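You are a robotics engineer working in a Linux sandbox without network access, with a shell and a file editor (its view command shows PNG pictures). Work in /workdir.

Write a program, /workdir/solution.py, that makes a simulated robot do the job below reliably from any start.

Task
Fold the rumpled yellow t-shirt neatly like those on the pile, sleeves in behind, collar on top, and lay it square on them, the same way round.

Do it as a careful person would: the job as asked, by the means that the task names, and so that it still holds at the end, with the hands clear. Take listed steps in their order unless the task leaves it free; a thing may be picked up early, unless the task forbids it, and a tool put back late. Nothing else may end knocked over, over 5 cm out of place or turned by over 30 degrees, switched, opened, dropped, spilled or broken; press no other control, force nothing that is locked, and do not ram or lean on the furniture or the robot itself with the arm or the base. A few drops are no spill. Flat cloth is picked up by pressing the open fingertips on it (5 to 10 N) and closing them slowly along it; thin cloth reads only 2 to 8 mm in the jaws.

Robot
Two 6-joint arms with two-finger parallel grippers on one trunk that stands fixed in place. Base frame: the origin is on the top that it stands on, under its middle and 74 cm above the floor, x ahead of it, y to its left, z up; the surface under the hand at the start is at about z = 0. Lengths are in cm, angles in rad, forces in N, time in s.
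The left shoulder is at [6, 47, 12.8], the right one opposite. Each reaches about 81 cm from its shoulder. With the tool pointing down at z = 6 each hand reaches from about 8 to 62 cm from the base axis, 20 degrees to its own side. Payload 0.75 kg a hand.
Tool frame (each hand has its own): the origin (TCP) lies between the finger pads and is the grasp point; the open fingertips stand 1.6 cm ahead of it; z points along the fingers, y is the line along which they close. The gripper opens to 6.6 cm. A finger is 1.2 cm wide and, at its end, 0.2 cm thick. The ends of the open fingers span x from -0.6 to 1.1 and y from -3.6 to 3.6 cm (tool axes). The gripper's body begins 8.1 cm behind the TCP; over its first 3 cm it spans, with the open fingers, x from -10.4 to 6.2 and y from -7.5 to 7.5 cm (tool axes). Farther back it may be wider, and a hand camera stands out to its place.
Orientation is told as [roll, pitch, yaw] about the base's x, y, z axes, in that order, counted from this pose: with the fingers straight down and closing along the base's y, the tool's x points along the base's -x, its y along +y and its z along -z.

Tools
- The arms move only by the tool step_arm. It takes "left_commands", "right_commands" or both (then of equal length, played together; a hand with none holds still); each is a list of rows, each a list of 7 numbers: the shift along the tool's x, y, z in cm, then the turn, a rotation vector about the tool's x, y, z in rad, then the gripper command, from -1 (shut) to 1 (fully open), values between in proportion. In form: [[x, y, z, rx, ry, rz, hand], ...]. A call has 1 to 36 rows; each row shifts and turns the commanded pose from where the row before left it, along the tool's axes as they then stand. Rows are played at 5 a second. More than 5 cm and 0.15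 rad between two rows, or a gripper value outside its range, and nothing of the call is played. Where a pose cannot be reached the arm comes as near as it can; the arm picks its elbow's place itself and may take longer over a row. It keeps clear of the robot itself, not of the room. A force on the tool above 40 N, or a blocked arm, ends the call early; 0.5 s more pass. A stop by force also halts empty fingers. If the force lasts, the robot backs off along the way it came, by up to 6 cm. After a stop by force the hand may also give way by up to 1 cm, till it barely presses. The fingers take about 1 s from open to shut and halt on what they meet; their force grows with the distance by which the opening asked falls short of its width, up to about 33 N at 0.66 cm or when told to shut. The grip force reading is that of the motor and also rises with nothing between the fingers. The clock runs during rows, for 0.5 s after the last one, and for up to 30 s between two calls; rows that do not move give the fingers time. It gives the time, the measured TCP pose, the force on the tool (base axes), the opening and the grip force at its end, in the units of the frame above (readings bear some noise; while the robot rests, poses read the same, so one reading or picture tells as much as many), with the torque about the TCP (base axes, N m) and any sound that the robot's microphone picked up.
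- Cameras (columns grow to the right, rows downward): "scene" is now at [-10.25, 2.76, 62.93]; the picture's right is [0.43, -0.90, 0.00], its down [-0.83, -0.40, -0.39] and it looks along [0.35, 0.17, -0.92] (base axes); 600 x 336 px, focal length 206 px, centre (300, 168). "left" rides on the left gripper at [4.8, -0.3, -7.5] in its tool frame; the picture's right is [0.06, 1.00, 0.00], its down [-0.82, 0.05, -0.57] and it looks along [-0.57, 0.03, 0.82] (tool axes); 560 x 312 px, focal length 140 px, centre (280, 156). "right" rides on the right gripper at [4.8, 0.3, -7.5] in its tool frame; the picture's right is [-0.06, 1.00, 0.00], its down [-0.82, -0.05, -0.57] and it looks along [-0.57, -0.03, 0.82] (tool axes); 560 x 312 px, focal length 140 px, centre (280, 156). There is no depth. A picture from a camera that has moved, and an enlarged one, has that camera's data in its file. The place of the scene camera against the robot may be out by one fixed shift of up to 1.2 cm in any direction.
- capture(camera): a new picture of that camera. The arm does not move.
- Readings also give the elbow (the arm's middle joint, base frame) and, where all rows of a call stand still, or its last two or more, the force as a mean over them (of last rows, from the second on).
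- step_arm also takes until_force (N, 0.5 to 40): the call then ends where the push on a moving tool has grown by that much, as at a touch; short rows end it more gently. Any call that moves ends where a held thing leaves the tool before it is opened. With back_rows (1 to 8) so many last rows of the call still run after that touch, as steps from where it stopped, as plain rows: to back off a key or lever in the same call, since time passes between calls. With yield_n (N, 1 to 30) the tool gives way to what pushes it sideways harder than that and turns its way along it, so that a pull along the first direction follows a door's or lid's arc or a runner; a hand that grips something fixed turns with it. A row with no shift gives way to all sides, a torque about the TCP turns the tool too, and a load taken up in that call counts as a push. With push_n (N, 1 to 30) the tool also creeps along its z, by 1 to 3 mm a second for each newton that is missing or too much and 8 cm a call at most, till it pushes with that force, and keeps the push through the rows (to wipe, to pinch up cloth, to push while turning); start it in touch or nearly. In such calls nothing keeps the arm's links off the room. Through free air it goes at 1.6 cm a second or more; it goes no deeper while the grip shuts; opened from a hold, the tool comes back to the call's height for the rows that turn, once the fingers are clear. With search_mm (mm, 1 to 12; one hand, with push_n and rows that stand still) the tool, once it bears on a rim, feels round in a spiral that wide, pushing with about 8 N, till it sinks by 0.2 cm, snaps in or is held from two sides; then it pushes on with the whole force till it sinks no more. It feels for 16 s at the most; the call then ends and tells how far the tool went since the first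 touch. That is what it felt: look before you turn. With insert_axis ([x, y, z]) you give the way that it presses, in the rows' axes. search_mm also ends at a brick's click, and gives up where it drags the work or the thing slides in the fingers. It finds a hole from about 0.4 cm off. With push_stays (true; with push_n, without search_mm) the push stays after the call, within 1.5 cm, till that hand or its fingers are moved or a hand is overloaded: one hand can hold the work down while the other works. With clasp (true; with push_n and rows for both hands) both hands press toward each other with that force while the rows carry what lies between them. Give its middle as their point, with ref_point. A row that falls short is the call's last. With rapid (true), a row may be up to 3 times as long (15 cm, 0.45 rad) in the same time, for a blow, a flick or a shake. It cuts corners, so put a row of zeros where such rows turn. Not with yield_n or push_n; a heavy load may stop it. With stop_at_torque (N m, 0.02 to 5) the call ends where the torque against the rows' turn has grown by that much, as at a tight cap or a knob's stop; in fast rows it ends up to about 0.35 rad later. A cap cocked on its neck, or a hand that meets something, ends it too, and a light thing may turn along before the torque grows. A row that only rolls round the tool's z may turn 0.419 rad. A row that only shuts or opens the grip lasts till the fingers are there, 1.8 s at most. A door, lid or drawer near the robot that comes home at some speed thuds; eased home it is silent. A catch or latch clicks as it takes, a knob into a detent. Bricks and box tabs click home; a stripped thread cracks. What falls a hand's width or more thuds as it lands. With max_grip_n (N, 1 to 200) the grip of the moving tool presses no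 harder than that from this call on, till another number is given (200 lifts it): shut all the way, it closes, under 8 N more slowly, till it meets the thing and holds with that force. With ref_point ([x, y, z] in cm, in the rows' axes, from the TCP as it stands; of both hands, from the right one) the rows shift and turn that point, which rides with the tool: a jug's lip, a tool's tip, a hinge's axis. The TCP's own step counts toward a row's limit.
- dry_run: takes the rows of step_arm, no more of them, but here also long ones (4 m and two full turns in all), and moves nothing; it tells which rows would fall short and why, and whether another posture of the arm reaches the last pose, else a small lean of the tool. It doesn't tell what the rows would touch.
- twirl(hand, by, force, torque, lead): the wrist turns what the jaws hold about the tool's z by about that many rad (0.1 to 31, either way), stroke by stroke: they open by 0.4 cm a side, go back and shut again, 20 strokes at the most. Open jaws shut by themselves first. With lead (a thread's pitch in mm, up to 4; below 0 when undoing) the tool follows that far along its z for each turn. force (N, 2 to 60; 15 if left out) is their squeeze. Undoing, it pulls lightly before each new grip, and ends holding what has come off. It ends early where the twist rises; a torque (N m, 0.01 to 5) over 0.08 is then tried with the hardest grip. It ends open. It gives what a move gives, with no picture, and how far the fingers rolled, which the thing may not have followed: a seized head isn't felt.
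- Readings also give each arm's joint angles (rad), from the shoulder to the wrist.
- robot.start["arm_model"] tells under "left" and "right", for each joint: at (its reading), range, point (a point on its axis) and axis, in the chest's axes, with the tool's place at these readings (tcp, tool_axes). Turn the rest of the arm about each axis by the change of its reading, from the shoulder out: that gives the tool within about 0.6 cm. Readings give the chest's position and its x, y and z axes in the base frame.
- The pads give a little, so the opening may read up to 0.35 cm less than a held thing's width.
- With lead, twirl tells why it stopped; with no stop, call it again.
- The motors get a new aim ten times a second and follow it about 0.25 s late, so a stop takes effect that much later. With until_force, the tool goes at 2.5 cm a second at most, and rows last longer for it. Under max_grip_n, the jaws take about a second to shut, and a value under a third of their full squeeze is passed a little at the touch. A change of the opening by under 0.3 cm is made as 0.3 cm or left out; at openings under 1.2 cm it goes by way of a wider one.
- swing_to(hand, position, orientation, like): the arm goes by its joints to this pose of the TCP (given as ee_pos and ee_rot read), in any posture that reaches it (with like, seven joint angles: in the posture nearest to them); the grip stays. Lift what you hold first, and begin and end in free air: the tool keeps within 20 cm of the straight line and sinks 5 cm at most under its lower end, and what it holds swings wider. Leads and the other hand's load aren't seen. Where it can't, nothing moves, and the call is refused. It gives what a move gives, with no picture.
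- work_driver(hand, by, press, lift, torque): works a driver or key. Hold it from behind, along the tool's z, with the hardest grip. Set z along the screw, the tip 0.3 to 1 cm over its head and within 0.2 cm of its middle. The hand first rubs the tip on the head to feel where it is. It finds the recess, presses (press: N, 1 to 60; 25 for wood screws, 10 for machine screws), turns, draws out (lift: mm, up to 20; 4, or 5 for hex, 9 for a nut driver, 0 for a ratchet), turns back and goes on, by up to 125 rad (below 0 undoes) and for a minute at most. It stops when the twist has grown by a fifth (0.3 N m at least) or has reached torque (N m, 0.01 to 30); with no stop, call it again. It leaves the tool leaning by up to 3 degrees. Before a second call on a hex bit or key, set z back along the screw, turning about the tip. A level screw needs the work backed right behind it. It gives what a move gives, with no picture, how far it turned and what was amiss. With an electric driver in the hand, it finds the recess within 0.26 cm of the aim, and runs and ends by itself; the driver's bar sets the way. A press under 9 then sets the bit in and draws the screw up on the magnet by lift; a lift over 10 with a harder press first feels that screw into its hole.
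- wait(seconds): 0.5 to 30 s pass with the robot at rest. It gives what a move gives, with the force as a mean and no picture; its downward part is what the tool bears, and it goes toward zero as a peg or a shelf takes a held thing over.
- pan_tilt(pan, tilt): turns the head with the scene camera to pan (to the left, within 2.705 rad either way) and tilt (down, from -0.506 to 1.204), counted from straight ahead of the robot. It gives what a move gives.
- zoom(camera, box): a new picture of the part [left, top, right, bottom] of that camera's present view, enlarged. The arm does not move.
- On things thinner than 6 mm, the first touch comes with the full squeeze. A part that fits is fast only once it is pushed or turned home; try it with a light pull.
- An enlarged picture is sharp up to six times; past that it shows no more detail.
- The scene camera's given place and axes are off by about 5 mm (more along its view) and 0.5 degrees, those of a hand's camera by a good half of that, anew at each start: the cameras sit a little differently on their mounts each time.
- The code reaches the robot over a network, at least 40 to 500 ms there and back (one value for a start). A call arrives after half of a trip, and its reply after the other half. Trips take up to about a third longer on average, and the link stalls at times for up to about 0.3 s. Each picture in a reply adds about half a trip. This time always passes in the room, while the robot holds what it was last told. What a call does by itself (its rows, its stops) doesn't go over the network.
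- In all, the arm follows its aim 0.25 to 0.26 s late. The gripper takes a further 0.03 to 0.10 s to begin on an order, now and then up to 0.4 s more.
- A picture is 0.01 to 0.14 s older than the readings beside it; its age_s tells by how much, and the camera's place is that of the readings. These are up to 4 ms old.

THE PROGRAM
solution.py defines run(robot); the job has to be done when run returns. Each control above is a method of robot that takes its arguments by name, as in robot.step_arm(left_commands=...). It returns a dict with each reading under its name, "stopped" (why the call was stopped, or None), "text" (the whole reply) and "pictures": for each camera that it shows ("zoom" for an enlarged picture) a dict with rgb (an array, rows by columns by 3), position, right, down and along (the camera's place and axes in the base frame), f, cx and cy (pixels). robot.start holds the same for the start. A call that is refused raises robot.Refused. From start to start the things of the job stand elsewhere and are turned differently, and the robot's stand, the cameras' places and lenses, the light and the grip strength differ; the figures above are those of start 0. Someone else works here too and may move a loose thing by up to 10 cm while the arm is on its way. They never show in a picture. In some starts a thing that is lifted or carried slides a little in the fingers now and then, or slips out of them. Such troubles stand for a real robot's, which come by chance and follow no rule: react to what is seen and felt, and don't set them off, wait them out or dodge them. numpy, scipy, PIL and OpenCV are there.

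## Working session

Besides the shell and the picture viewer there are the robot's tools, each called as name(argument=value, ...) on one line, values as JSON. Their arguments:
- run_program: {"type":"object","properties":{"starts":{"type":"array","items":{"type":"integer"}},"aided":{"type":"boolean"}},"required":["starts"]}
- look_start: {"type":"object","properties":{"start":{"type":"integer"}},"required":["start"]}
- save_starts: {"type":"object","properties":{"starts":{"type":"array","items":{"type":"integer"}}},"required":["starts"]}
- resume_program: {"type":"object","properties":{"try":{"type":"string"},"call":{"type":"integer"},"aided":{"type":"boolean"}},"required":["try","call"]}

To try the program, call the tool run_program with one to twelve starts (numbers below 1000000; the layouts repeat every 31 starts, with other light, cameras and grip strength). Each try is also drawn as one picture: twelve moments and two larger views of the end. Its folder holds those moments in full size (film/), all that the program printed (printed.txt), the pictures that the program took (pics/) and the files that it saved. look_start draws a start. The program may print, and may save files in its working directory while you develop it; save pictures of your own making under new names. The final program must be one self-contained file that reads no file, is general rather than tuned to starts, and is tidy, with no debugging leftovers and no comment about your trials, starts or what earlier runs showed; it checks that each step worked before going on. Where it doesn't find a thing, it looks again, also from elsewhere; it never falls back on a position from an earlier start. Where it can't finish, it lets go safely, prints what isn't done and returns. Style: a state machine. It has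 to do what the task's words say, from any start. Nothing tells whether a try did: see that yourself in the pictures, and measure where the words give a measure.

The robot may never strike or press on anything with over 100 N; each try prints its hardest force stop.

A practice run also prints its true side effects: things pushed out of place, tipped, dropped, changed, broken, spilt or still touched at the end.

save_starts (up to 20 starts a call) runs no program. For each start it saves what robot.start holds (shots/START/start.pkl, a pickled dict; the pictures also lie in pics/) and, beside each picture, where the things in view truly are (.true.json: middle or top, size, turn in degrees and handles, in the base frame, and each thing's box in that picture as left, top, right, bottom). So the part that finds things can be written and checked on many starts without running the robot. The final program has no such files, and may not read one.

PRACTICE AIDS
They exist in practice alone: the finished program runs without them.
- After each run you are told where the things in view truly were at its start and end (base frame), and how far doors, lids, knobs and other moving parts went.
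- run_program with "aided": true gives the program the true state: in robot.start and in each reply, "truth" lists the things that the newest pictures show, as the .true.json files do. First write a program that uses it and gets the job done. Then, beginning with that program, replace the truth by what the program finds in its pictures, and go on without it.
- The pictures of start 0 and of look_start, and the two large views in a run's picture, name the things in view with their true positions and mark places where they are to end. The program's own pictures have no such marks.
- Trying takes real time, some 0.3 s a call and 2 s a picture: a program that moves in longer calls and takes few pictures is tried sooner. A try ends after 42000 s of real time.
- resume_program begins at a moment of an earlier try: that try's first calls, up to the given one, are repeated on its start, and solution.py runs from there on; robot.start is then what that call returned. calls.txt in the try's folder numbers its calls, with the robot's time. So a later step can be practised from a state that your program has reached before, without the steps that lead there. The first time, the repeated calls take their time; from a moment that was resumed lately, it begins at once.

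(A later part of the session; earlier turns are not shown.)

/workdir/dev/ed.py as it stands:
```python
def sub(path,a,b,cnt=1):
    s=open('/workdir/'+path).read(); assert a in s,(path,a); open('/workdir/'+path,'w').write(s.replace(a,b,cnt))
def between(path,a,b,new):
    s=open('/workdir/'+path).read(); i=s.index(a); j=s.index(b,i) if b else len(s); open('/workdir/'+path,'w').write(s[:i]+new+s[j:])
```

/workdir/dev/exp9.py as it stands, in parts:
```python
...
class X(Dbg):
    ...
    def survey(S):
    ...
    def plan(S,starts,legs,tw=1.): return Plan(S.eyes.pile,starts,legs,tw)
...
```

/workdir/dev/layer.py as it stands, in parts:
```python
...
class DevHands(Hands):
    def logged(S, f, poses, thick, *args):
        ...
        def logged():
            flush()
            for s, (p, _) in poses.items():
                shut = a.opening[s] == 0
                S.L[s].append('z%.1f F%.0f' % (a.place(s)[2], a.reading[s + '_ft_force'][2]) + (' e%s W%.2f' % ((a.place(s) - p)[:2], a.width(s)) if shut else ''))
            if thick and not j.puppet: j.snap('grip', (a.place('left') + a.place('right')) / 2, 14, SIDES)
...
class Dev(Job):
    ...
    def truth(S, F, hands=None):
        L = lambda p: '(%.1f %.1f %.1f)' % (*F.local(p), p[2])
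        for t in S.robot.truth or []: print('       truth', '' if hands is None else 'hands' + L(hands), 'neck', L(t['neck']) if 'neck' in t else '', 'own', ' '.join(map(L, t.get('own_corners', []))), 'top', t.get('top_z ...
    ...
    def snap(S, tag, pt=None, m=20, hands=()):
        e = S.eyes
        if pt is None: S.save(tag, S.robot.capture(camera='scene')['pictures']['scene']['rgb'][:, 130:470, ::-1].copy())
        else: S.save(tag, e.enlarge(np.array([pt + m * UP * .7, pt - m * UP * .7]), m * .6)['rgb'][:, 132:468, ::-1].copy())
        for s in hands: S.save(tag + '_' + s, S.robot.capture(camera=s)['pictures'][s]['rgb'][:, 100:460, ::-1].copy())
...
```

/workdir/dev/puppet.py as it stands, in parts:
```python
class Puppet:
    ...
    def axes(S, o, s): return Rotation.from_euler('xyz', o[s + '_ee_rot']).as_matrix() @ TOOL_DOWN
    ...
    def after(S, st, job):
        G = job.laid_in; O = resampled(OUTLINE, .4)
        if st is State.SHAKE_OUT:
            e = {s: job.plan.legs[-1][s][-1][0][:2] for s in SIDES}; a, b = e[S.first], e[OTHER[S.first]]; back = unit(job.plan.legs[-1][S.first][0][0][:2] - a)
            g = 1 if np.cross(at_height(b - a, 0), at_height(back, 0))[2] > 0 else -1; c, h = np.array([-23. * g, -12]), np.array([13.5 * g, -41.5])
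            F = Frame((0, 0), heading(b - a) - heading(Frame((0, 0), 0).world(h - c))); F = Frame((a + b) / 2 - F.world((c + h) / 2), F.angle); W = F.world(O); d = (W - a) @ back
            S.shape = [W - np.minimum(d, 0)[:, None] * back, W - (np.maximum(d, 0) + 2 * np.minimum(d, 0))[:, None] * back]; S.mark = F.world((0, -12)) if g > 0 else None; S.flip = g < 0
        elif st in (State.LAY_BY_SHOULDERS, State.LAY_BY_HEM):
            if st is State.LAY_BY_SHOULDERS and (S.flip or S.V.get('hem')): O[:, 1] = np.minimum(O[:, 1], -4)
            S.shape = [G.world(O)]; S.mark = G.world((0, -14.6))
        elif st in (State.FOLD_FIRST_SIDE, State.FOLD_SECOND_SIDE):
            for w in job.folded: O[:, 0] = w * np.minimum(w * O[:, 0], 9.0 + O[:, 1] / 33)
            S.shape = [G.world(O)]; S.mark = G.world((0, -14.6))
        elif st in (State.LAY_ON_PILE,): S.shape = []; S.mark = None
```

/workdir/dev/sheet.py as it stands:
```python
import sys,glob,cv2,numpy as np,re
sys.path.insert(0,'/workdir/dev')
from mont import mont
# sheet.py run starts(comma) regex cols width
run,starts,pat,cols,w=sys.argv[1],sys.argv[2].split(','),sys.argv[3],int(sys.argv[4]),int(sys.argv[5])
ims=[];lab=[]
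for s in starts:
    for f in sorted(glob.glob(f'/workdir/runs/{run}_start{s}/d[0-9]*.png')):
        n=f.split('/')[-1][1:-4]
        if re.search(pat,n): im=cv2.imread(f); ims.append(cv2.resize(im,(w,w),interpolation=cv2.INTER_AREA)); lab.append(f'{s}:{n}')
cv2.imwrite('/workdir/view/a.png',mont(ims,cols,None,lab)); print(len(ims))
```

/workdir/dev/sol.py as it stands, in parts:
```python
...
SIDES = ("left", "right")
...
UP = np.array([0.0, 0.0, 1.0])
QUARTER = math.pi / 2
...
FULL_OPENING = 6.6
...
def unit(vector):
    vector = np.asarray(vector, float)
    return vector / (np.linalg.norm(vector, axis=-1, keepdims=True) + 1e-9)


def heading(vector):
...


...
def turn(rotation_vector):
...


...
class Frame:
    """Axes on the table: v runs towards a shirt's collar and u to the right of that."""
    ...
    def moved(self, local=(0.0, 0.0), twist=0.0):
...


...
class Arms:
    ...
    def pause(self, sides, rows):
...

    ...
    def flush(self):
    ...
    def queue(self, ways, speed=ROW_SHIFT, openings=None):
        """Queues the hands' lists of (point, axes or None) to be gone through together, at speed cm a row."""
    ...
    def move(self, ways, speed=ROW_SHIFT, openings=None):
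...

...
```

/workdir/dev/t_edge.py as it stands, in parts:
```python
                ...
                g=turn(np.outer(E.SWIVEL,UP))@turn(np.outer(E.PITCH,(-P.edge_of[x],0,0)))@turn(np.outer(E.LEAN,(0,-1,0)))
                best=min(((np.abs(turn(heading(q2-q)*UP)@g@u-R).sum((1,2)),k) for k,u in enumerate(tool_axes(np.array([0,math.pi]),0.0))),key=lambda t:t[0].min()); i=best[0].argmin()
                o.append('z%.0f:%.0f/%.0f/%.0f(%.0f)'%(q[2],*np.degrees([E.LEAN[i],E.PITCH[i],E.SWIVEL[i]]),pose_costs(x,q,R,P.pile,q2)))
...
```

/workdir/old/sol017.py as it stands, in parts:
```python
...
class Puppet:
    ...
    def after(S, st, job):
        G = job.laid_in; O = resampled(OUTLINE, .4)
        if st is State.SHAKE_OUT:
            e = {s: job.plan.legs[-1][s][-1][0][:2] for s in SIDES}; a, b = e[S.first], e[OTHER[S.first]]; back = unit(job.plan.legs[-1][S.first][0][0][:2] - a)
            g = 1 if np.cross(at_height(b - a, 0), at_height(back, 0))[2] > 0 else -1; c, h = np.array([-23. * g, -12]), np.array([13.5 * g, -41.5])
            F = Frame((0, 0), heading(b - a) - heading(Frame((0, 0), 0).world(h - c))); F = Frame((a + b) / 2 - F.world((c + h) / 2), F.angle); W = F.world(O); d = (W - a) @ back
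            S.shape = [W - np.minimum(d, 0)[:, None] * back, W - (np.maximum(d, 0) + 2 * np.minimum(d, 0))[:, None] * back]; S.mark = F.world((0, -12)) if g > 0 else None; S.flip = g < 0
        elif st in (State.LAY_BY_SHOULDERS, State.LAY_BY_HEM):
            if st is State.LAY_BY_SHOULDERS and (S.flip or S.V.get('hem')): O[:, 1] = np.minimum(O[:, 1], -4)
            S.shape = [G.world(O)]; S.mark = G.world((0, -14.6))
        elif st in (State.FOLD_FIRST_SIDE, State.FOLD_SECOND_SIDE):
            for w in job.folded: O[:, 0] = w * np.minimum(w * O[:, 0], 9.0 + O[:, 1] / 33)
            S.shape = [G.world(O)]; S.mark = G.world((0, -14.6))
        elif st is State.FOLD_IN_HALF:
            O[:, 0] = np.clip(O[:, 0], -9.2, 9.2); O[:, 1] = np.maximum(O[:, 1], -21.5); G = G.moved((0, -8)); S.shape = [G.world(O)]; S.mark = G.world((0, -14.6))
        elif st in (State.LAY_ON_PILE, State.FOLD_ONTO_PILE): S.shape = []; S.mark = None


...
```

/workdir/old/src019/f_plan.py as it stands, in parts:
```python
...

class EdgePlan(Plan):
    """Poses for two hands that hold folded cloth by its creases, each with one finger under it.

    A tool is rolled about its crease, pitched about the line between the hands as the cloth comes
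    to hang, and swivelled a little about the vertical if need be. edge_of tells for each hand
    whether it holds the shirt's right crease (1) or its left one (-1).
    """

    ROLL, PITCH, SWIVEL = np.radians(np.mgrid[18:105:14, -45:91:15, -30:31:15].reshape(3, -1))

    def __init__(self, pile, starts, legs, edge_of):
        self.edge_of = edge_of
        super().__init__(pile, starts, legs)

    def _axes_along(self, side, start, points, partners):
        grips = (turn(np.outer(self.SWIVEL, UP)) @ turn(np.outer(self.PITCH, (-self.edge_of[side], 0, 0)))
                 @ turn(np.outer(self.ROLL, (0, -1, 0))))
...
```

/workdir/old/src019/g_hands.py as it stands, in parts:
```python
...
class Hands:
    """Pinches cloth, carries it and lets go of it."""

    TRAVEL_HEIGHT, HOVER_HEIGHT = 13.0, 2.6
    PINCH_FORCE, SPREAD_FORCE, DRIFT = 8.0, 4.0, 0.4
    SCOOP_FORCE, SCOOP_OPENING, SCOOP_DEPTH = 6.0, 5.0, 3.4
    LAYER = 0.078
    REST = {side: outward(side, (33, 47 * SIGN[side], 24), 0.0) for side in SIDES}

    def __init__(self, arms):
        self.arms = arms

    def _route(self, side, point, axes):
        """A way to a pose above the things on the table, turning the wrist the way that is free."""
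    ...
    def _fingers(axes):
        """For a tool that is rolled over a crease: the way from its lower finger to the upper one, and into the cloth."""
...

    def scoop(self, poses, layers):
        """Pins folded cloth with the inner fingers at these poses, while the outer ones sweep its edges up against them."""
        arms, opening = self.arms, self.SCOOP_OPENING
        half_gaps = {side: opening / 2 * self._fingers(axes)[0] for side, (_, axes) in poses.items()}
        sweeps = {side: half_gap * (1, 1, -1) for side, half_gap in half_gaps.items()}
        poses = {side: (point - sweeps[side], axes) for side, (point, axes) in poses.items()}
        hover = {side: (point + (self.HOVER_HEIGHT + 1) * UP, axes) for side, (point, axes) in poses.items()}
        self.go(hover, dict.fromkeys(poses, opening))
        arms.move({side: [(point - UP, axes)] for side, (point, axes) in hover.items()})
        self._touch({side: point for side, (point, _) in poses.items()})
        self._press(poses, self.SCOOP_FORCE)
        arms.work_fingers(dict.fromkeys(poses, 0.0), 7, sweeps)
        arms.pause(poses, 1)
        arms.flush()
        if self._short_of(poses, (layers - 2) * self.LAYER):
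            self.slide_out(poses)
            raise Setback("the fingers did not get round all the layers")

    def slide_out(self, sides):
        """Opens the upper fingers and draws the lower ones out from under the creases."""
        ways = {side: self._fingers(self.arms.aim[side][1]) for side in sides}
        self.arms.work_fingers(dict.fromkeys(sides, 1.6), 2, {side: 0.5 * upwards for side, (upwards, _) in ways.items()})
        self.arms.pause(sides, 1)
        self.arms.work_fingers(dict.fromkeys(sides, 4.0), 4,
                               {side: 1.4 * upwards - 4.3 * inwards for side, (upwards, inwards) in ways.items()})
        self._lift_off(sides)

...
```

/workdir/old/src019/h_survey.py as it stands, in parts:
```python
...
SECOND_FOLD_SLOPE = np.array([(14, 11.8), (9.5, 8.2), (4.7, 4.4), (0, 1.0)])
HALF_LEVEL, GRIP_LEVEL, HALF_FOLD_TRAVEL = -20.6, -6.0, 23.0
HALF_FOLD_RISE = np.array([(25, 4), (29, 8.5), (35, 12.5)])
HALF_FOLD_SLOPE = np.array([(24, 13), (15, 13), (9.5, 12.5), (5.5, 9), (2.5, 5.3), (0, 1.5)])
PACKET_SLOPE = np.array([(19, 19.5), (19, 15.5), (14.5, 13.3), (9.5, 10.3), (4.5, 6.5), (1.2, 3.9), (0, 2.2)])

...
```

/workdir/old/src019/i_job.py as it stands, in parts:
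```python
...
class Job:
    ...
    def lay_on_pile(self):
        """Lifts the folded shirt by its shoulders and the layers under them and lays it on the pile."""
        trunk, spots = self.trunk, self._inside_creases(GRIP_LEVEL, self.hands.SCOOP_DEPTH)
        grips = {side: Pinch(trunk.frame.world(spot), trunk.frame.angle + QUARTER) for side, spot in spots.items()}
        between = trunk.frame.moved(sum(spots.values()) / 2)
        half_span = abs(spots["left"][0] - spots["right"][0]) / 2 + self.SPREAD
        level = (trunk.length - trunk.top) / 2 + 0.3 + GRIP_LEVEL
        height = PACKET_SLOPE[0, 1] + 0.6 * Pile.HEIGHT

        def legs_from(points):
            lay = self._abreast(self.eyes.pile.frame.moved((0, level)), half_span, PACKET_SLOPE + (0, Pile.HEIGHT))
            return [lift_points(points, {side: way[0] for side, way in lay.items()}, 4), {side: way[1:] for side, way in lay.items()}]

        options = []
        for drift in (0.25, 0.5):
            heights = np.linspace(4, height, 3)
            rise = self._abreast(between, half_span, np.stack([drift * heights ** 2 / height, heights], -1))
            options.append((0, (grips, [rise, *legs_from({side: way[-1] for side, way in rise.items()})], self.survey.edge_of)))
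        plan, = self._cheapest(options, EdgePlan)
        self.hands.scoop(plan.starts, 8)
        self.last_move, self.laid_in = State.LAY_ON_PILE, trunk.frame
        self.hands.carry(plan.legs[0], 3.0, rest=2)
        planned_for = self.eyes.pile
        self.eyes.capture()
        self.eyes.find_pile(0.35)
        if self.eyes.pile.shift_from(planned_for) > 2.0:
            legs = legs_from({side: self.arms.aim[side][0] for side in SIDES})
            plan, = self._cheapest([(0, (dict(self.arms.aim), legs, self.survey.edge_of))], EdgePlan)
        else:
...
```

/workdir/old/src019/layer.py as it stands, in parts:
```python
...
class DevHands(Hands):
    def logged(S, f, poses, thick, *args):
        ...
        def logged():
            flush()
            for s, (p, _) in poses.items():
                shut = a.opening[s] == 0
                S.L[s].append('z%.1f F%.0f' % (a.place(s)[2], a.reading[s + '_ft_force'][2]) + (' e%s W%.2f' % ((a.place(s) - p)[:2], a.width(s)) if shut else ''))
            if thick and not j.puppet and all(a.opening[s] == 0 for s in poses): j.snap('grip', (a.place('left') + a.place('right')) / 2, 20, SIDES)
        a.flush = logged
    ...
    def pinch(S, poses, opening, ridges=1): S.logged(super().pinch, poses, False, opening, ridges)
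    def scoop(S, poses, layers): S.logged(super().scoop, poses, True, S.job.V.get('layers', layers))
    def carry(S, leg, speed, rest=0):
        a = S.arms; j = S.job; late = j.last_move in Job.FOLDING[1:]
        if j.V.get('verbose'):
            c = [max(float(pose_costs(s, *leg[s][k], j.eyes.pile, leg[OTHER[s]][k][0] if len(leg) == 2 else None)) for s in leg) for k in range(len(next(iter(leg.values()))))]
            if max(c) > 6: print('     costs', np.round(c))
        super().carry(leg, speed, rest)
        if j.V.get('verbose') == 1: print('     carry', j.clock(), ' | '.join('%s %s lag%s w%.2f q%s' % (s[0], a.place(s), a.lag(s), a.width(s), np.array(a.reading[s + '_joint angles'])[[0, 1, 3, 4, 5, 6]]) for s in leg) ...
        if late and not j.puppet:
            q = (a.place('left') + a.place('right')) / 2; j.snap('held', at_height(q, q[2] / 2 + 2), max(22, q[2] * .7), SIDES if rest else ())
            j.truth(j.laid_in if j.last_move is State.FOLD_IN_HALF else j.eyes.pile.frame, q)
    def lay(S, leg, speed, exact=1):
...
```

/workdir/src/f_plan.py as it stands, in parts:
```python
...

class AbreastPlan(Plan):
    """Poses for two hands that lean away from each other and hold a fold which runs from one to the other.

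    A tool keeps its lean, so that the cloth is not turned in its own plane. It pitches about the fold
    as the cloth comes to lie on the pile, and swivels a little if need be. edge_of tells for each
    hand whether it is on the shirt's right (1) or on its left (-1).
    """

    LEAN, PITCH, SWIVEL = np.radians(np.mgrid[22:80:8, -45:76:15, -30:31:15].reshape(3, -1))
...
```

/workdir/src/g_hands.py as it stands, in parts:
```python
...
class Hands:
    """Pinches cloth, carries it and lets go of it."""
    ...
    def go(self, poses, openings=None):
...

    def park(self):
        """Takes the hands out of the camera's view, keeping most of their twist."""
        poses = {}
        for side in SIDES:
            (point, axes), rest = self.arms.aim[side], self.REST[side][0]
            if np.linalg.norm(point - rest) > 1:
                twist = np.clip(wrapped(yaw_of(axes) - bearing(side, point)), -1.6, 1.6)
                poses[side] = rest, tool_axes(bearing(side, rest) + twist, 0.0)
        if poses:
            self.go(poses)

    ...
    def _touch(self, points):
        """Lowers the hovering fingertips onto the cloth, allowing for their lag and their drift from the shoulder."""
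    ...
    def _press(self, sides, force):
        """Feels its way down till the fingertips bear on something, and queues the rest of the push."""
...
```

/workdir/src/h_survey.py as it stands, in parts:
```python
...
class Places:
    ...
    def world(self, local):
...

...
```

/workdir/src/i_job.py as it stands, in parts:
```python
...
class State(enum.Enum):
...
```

View /workdir/view/a.png

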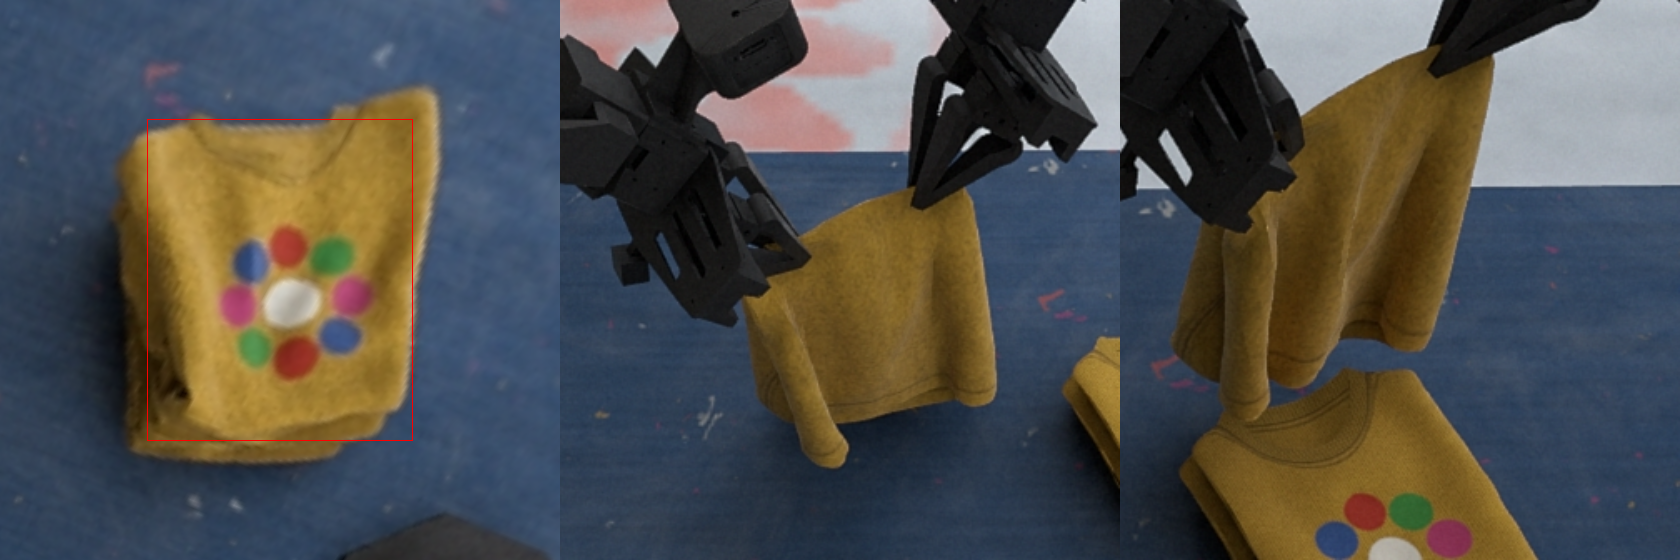

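```bash
cd /workdir; python dev/sheet.py 015 25,9,5,30,21,19,4,15,14,12,13,24 'look_(fold_in_half|lay_on_pile)' 6 280; grep -n 'HALF_FOLD' old/src015/h_survey.py | head -4; for s in 25 9 5 30 21 19; do echo == $s;  grep -A12 'FOLD_IN_HALF' runs/015_start$s/log.txt | grep 'truth\|look\|carry' | cut -c1-240|head -5; done
```

```text
12
117:HALF_FOLD_RISE = np.array([(26, 4), (28.5, 9), (32, 15)])
118:HALF_FOLD_SLOPE = np.array([(24, 15.5), (17, 15.3), (12, 13.5), (7.5, 10), (3.2, 5.5), (0, 1.5)])
119:HALF_FOLD_TRAVEL = 25.0
150:        later += places.pair(middle) + places.pair(middle, (0, 7), 15) + places.pair(middle, (0, -HALF_FOLD_TRAVEL))
== 25
     carry [112] 196s/7642 l [31.2 30.1 14.5] lag[-0.7 -0.2 -0.5] w0.48 q[ 0.4 -0.5  2.4  0.4  0.7 -0.8] | r [40.5 17.7 11.9] lag[-1.2  0.5 -3.1] w0.44 q[ 1.   0.8  0.9  0.4  0.5 -1.1]
     carry [115] 200s/7710 l [12.8 16.   9.7] lag[ 0.4  0.5 -0.3] w0.48 q[ 1.6 -0.3  2.4 -0.7  0.7  1.2] | r [22.   2.5  8.6] lag[-0.1 -0.  -1.4] w0.44 q[ 1.2  0.3  1.8  0.4  0.6 -1. ]
     carry [117] 203s/7753 l [ 7.1 11.   1.7] lag[ 1.3  0.4 -0.1] w0.48 q[ 1.8  0.1  2.4 -1.1  0.6  1.8] | r [16.3 -2.1  2.4] lag[ 0.1 -0.1 -0.6] w0.44 q[ 1.3  0.2  2.1  0.7  0.3 -1.2]
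[123] 210s/7835 look area 471 print 51 | folded (-1, 1) len 21.7 top -0.2 hem(r 0.18 s 0.35) side-1(13.0..10.1 r 1.02 b 2.0) side1(12.5..9.5 r 0.56 b 0.4) print [  1.  -14.4] wr 22
== 9
     carry [117] 195s/7540 l [31.5 30.1 14.3] lag[-0.2  0.  -0.7] w0.36 q[ 0.4 -0.5  2.4  0.4  0.7 -0.6] | r [42.  18.8 12.2] lag[-0.4 -0.  -2.8] w0.30 q[ 1.   0.9  0.7  0.4  0.5 -1. ]
     carry [120] 198s/7601 l [14.5 14.1  9.3] lag[ 0.6  0.8 -0.7] w0.36 q[ 1.6 -0.2  2.4 -0.7  0.6  1.3] | r [25.1  1.7  8.7] lag[ 0.5 -0.3 -1.3] w0.28 q[ 1.1  0.3  1.7  0.4  0.6 -1. ]
     carry [122] 200s/7643 l [8.8 8.1 1.7] lag[ 0.9  0.8 -0.5] w0.36 q[ 1.8  0.1  2.3 -1.   0.6  1.8] | r [19.6 -3.2  2.1] lag[ 0.8 -0.3 -0.7] w0.28 q[ 1.2  0.2  2.1  0.7  0.3 -1.3]
[128] 207s/7696 look area 457 print 61 | folded (-1, 1) len 20.4 top 1.5 hem(r 0.16 s -0.01) side-1(13.3..9.0 r 0.19 b 0.5) side1(10.4..6.3 r 0.14 b 0.2) print [ -2.  -14.3] wr 16
== 5
     carry [96] 178s/7570 l [37.3 25.3 11.7] lag[-0.2 -0.  -0.3] w0.53 q[ 0.4 -0.1  2.2  0.7  0.8 -0.9] | r [46.6 13.5 11. ] lag[-0.2 -0.5 -1. ] w0.49 q[0.9 0.8 1.  0.7 0.5 1.4]
     carry [99] 182s/7665 l [15.3  7.3  8.4] lag[ 0.6  0.6 -0.6] w0.53 q[ 1.4 -0.1  2.2 -0.3  0.4  0.8] | r [24.2 -5.4  8.5] lag[ 0.3 -0.7 -0.5] w0.45 q[1.1 0.3 1.7 0.1 1.  2.1]
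     carry [101] 184s/7715 l [10.9  3.2  1.7] lag[ 1.1  0.5 -0.4] w0.53 q[ 1.6  0.2  2.2 -0.9  0.3  1.5] | r [20.  -7.7  2. ] lag[ 0.7 -0.3  0. ] w0.45 q[1.2 0.3 1.9 0.2 0.8 2.1]
[113] 201s/7864 look area 406 print 60 | folded (1, -1) len 21.8 top -0.7 hem(r 0.11 s -0.05) side-1(13.1..15.1 r 0.16 b 0.2) side1(7.2..9.2 r 0.17 b 0.3) print [ -2.3 -14.2] wr 9
== 30
     carry [99] 199s/7678 l [34.6 25.4 16.5] lag[-0.1 -0.1 -1. ] w0.52 q[ 0.5 -0.3  2.2  0.3  0.7 -0.4] | r [45.3 15.3 16.4] lag[-0.6  0.6 -1.1] w0.40 q[ 0.9  0.8  0.8  0.5  0.6 -0.9]
     carry [101] 202s/7730 l [20.5 10.3  9.8] lag[ 0.6  0.3 -0.2] w0.52 q[ 1.3 -0.1  2.2 -0.6  0.5  1. ] | r [31.1 -0.3 10. ] lag[ 0.   0.4 -0. ] w0.40 q[ 0.9  0.5  1.4  0.4  1.1 -0.7]
     carry [103] 205s/7792 l [15.2  4.6  1.5] lag[ 1.1  0.4 -0.2] w0.52 q[ 1.5  0.2  2.2 -1.   0.5  1.6] | r [25.9 -6.5  1.3] lag[-0.   0.1 -0.2] w0.40 q[ 0.9  0.6  1.4  0.4  1.3 -0.7]
[109] 214s/7925 look area 425 print 52 | folded (1, -1) len 21.8 top -0.5 hem(r 0.03 s -0.11) side-1(10.9..8.4 r 0.28 b 0.5) side1(12.0..9.6 r 0.59 b 0.8) print [  0.8 -14.4] wr 27
== 21
     carry [97] 182s/7337 l [41.8 -9.7  9.6] lag[-0.4  0.  -2.4] w0.31 q[0.9 0.7 1.2 0.4 0.6 1.1] | r [ 27.1 -16.2  11.7] lag[ 0.1  0.1 -0.3] w0.50 q[ 1.  -0.   1.9 -0.1  1.1 -2.3]
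     carry [100] 186s/7527 l [30.6 17.1  8.8] lag[ 0.2 -0.2 -0.2] w0.31 q[0.8 0.2 1.8 0.2 1.2 1.1] | r [16.  10.5  8.3] lag[ 0.8 -0.3 -0.7] w0.49 q[ 1.4  0.6  1.3  0.1  0.9 -2. ]
     carry [102] 189s/7566 l [28.3 22.5  2. ] lag[ 0.2 -0.1  0.3] w0.31 q[0.7 0.2 2.1 0.2 1.  1. ] | r [13.1 15.2  1. ] lag[ 0.8 -0.9 -1.1] w0.49 q[ 1.5  0.8  1.  -0.2  0.9 -1.8]
[109] 198s/7641 look area 409 print 53 | folded (1, -1) len 19.9 top 0.4 hem(r 0.10 s 0.09) side-1(10.5..7.7 r 0.46 b 0.5) side1(12.7..9.9 r 0.28 b 0.2) print [  0.1 -14.4] wr 4
== 19
     carry [85] 167s/6462 l [ 41.5 -12.   11.2] lag[ 0.1  0.1 -0.8] w0.26 q[ 0.9  0.8  1.1  1.   0.7 -2.2] | r [ 28.4 -20.7  11.5] lag[ 0.2  0.  -0.5] w0.29 q[ 0.9 -0.1  2.1 -0.1  1.  -2. ]
     carry [88] 171s/6670 l [25.1 12.3  8.3] lag[-0.2 -0.3 -0.7] w0.26 q[ 0.8  0.2  1.9  0.7  1.1 -2. ] | r [12.3  3.8  8.6] lag[ 0.2 -0.2 -0.4] w0.28 q[ 1.4  0.3  1.6  0.2  0.9 -1.8]
     carry [90] 174s/6813 l [23.1 17.2  2.4] lag[ 0.5 -0.3  0.2] w0.26 q[ 0.7  0.2  2.2  0.8  1.  -2.2] | r [9.6 8.4 0.6] lag[ 0.7 -0.5 -1.4] w0.28 q[ 1.6  0.7  1.2 -0.2  1.1 -1.4]
[96] 182s/6994 look area 433 print 55 | folded (1, -1) len 22.1 top 0.8 hem(r 0.14 s -0.12) side-1(11.8..10.6 r 0.13 b 0.2) side1(10.1..8.8 r 0.46 b 0.4) print [ -0.5 -14.4] wr 8
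```

View /workdir/view/a.png

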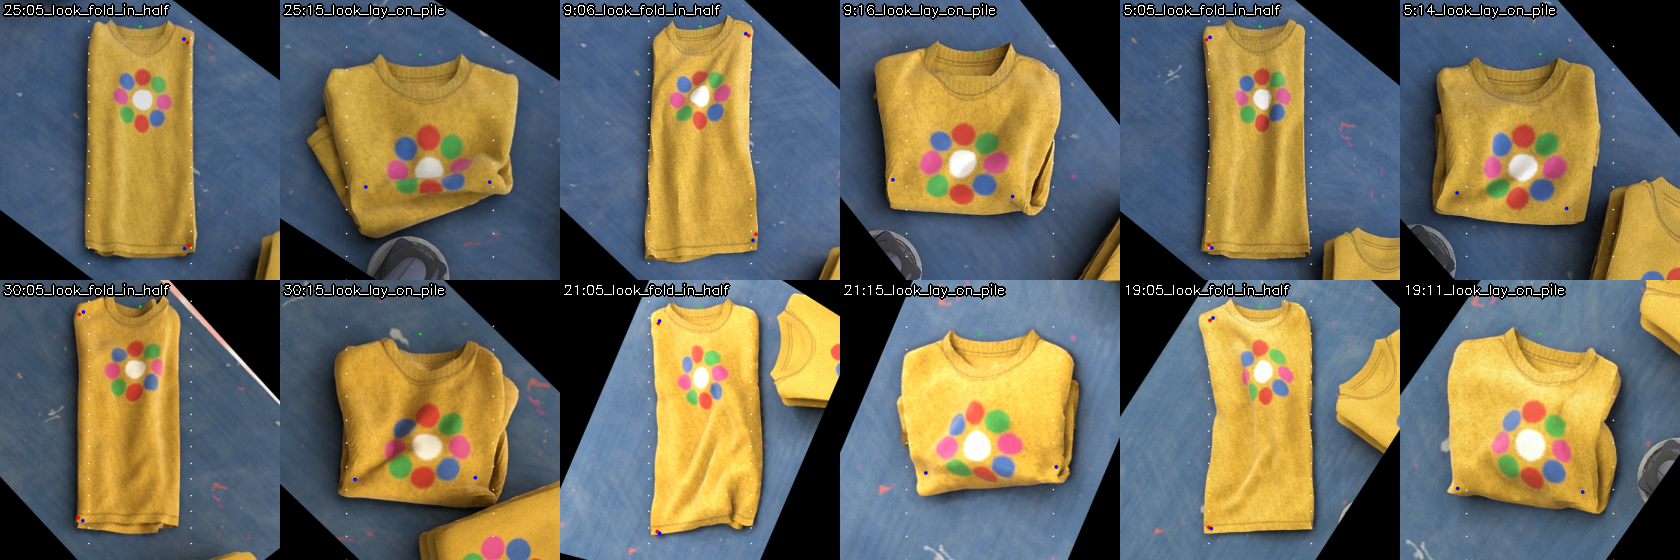

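```bash
cd /workdir; cp -r src old/src020; cp dev/layer.py dev/puppet.py dev/t_edge.py old/src020/; cp old/src019/*_*.py src/; cp old/src019/layer.py dev/layer.py
python - <<'E'
import sys; sys.path.insert(0,'dev')
from ed import *
sub('dev/puppet.py','        elif st in (State.LAY_ON_PILE','''        elif st is State.FOLD_IN_HALF:
            O[:, 0] = np.clip(O[:, 0], -9.2, 9.2); O[:, 1] = np.maximum(O[:, 1], -21.5); G = G.moved((0, -HALF_FOLD_TRAVEL)); S.shape = [G.world(O)]; S.mark = G.world((0, -14.6))
        elif st in (State.LAY_ON_PILE''')
s=open('dev/t_edge.py').read().replace('AbreastPlan','EdgePlan').replace('E.LEAN','E.ROLL').replace('[0,math.pi]','[QUARTER,-QUARTER]'); open('dev/t_edge.py','w').write(s)
between('src/g_hands.py','    def scoop','    def slide_out','''    def scoop(self, side, point, axes):
        """Pins folded cloth at a point with the inner finger, while the outer one sweeps its edge up against it.

        The hand rolls as the fingers close, so that the outer one stays on the table, and ends with these axes.
        """
        arms, stages = self.arms, []
        upwards = self._fingers(axes)[0]
        away = unit(np.cross(upwards, axes[:, 2]))
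        roll = math.atan2(upwards[2], -axes[2, 2])
        for opening in np.linspace(FULL_OPENING, 0, 10):
            gap = max(opening, 1.0)
            rolled = turn((roll - min(math.asin(self.SCOOP_STEP[side] / gap), roll)) * away) @ axes
            stages.append((point - gap / 2 * self._fingers(rolled)[0], rolled, opening))
        start, upright, _ = stages[0]
        self.go({side: (start + (self.HOVER_HEIGHT + 1.5) * UP, upright)}, {side: FULL_OPENING})
        arms.move({side: [(start + self.HOVER_HEIGHT * UP, None)]})
        self._touch({side: start})
        self._press([side], self.SCOOP_FORCE)
        offset = arms.aim[side][0] - start
        for place, rolled, opening in stages[1:]:
            arms.queue({side: [(place + offset, rolled)]}, openings={side: opening})
        arms.pause([side], 2)
        arms.flush()

''')
sub('src/g_hands.py','SCOOP_FORCE, SCOOP_OPENING, SCOOP_DEPTH = 6.0, 5.0, 3.4','SCOOP_FORCE, SCOOP_STEP, SCOOP_DEPTH = 7.0, dict(left=0.6, right=0.3), 4.3')
sub('src/i_job.py','        self.hands.scoop(plan.starts, 8)\n','''        for side in SIDES:
            self.hands.scoop(side, *plan.starts[side])
''')
sub('src/i_job.py','trunk.frame.angle + QUARTER) for side, spot in spots.items()}\n        between','trunk.frame.angle + QUARTER, 0.8) for side, spot in spots.items()}\n        between')
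sub('src/f_plan.py','np.mgrid[18:105:14','np.mgrid[32:105:14')
sub('src/h_survey.py','-20.6, -6.0, 23.0','-20.6, -7.5, 23.0')
sub('src/h_survey.py','[(19, 19.5), (19, 15.5), (14.5, 13.3), (9.5, 10.3), (4.5, 6.5), (1.2, 3.9), (0, 2.2)]','[(17, 17.5), (17, 12), (12.5, 10.8), (8, 8.5), (4, 5.8), (1.2, 3.7), (0, 2.0)]')
s=open('dev/layer.py').read()
s=s.replace("    def scoop(S, poses, layers): S.logged(super().scoop, poses, True, S.job.V.get('layers', layers))","    def scoop(S, side, point, axes): S.logged(lambda poses: Hands.scoop(S, side, point, axes), {side: (point, axes)}, True)")
s=s.replace("            if thick and not j.puppet and all(a.opening[s] == 0 for s in poses): j.snap('grip', (a.place('left') + a.place('right')) / 2, 20, SIDES)","            if thick and not j.puppet and a.place(s)[2] < 2: j.snap('grip', a.place(s), 10, poses)")
s=s.replace("j.truth(j.laid_in if j.last_move is State.FOLD_IN_HALF else j.eyes.pile.frame, q)","j.truth(j.laid_in if j.last_move is State.FOLD_IN_HALF else Frame(q[:2], heading(a.place('left') - a.place('right')) + QUARTER * j.survey.edge_of['left']), q)")
open('dev/layer.py','w').write(s)
E
cat runs/019_start25/states.txt; sed -n 100,112p runs/019_start25/calls.txt; head -3 runs/019_start25/calls.txt
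```

```text
4 {'correction': [0.0795, 0.4793, 0.5153, -0.0002, -0.0028, -0.0043], 'last_move': 'FOLD_SECOND_SIDE', 'folded': [1, -1], 'laid_in': [48.0, 15.0, 0.45], 'lays': 0, 'shakes': 0}
24 {'correction': [0.0795, 0.4793, 0.5153, -0.0002, -0.0028, -0.0043], 'last_move': 'FOLD_IN_HALF', 'folded': [1, -1], 'laid_in': [48.37221442619079, 15.42049992948591, 0.4685846226505915], 'lays': 0, 'shakes': 0}
100 179.3 s swing_to
101 181.5 s step_arm
102 182.8 s wait
103 185.5 s swing_to
104 185.8 s capture
105 186.3 s zoom
106 189.9 s step_arm
107 190.9 s step_arm
108 192.2 s step_arm
109 195.0 s step_arm
110 195.3 s zoom
111 195.6 s capture
112 196.0 s capture
1 1.8 s pan_tilt
2 3.1 s step_arm
3 3.5 s capture
```

```bash
cd /workdir; ls; wc -l src/*.py; cat dev/variants.py
```

```text
dev
old
pics
runs
shots
solution.py
src
start0
view
  167 src/a_geometry.py
  129 src/b_motion.py
  116 src/c_vision.py
  133 src/d_pattern.py
  250 src/e_room.py
  196 src/f_plan.py
  177 src/g_hands.py
  194 src/h_survey.py
  448 src/i_job.py
 1810 total


BASE = dict(air=0, verbose=1, TIME_LIMIT=125, MOST_SETBACKS=1, refolds=3, lenient=1, layers=5)
VAR = {25: dict(resume=dict(correction=[0.0795, 0.4793, 0.5153, -0.0002, -0.0028, -0.0043], last_move='FOLD_SECOND_SIDE', folded=[1, -1], laid_in=[48, 15, 0.45]))}
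```

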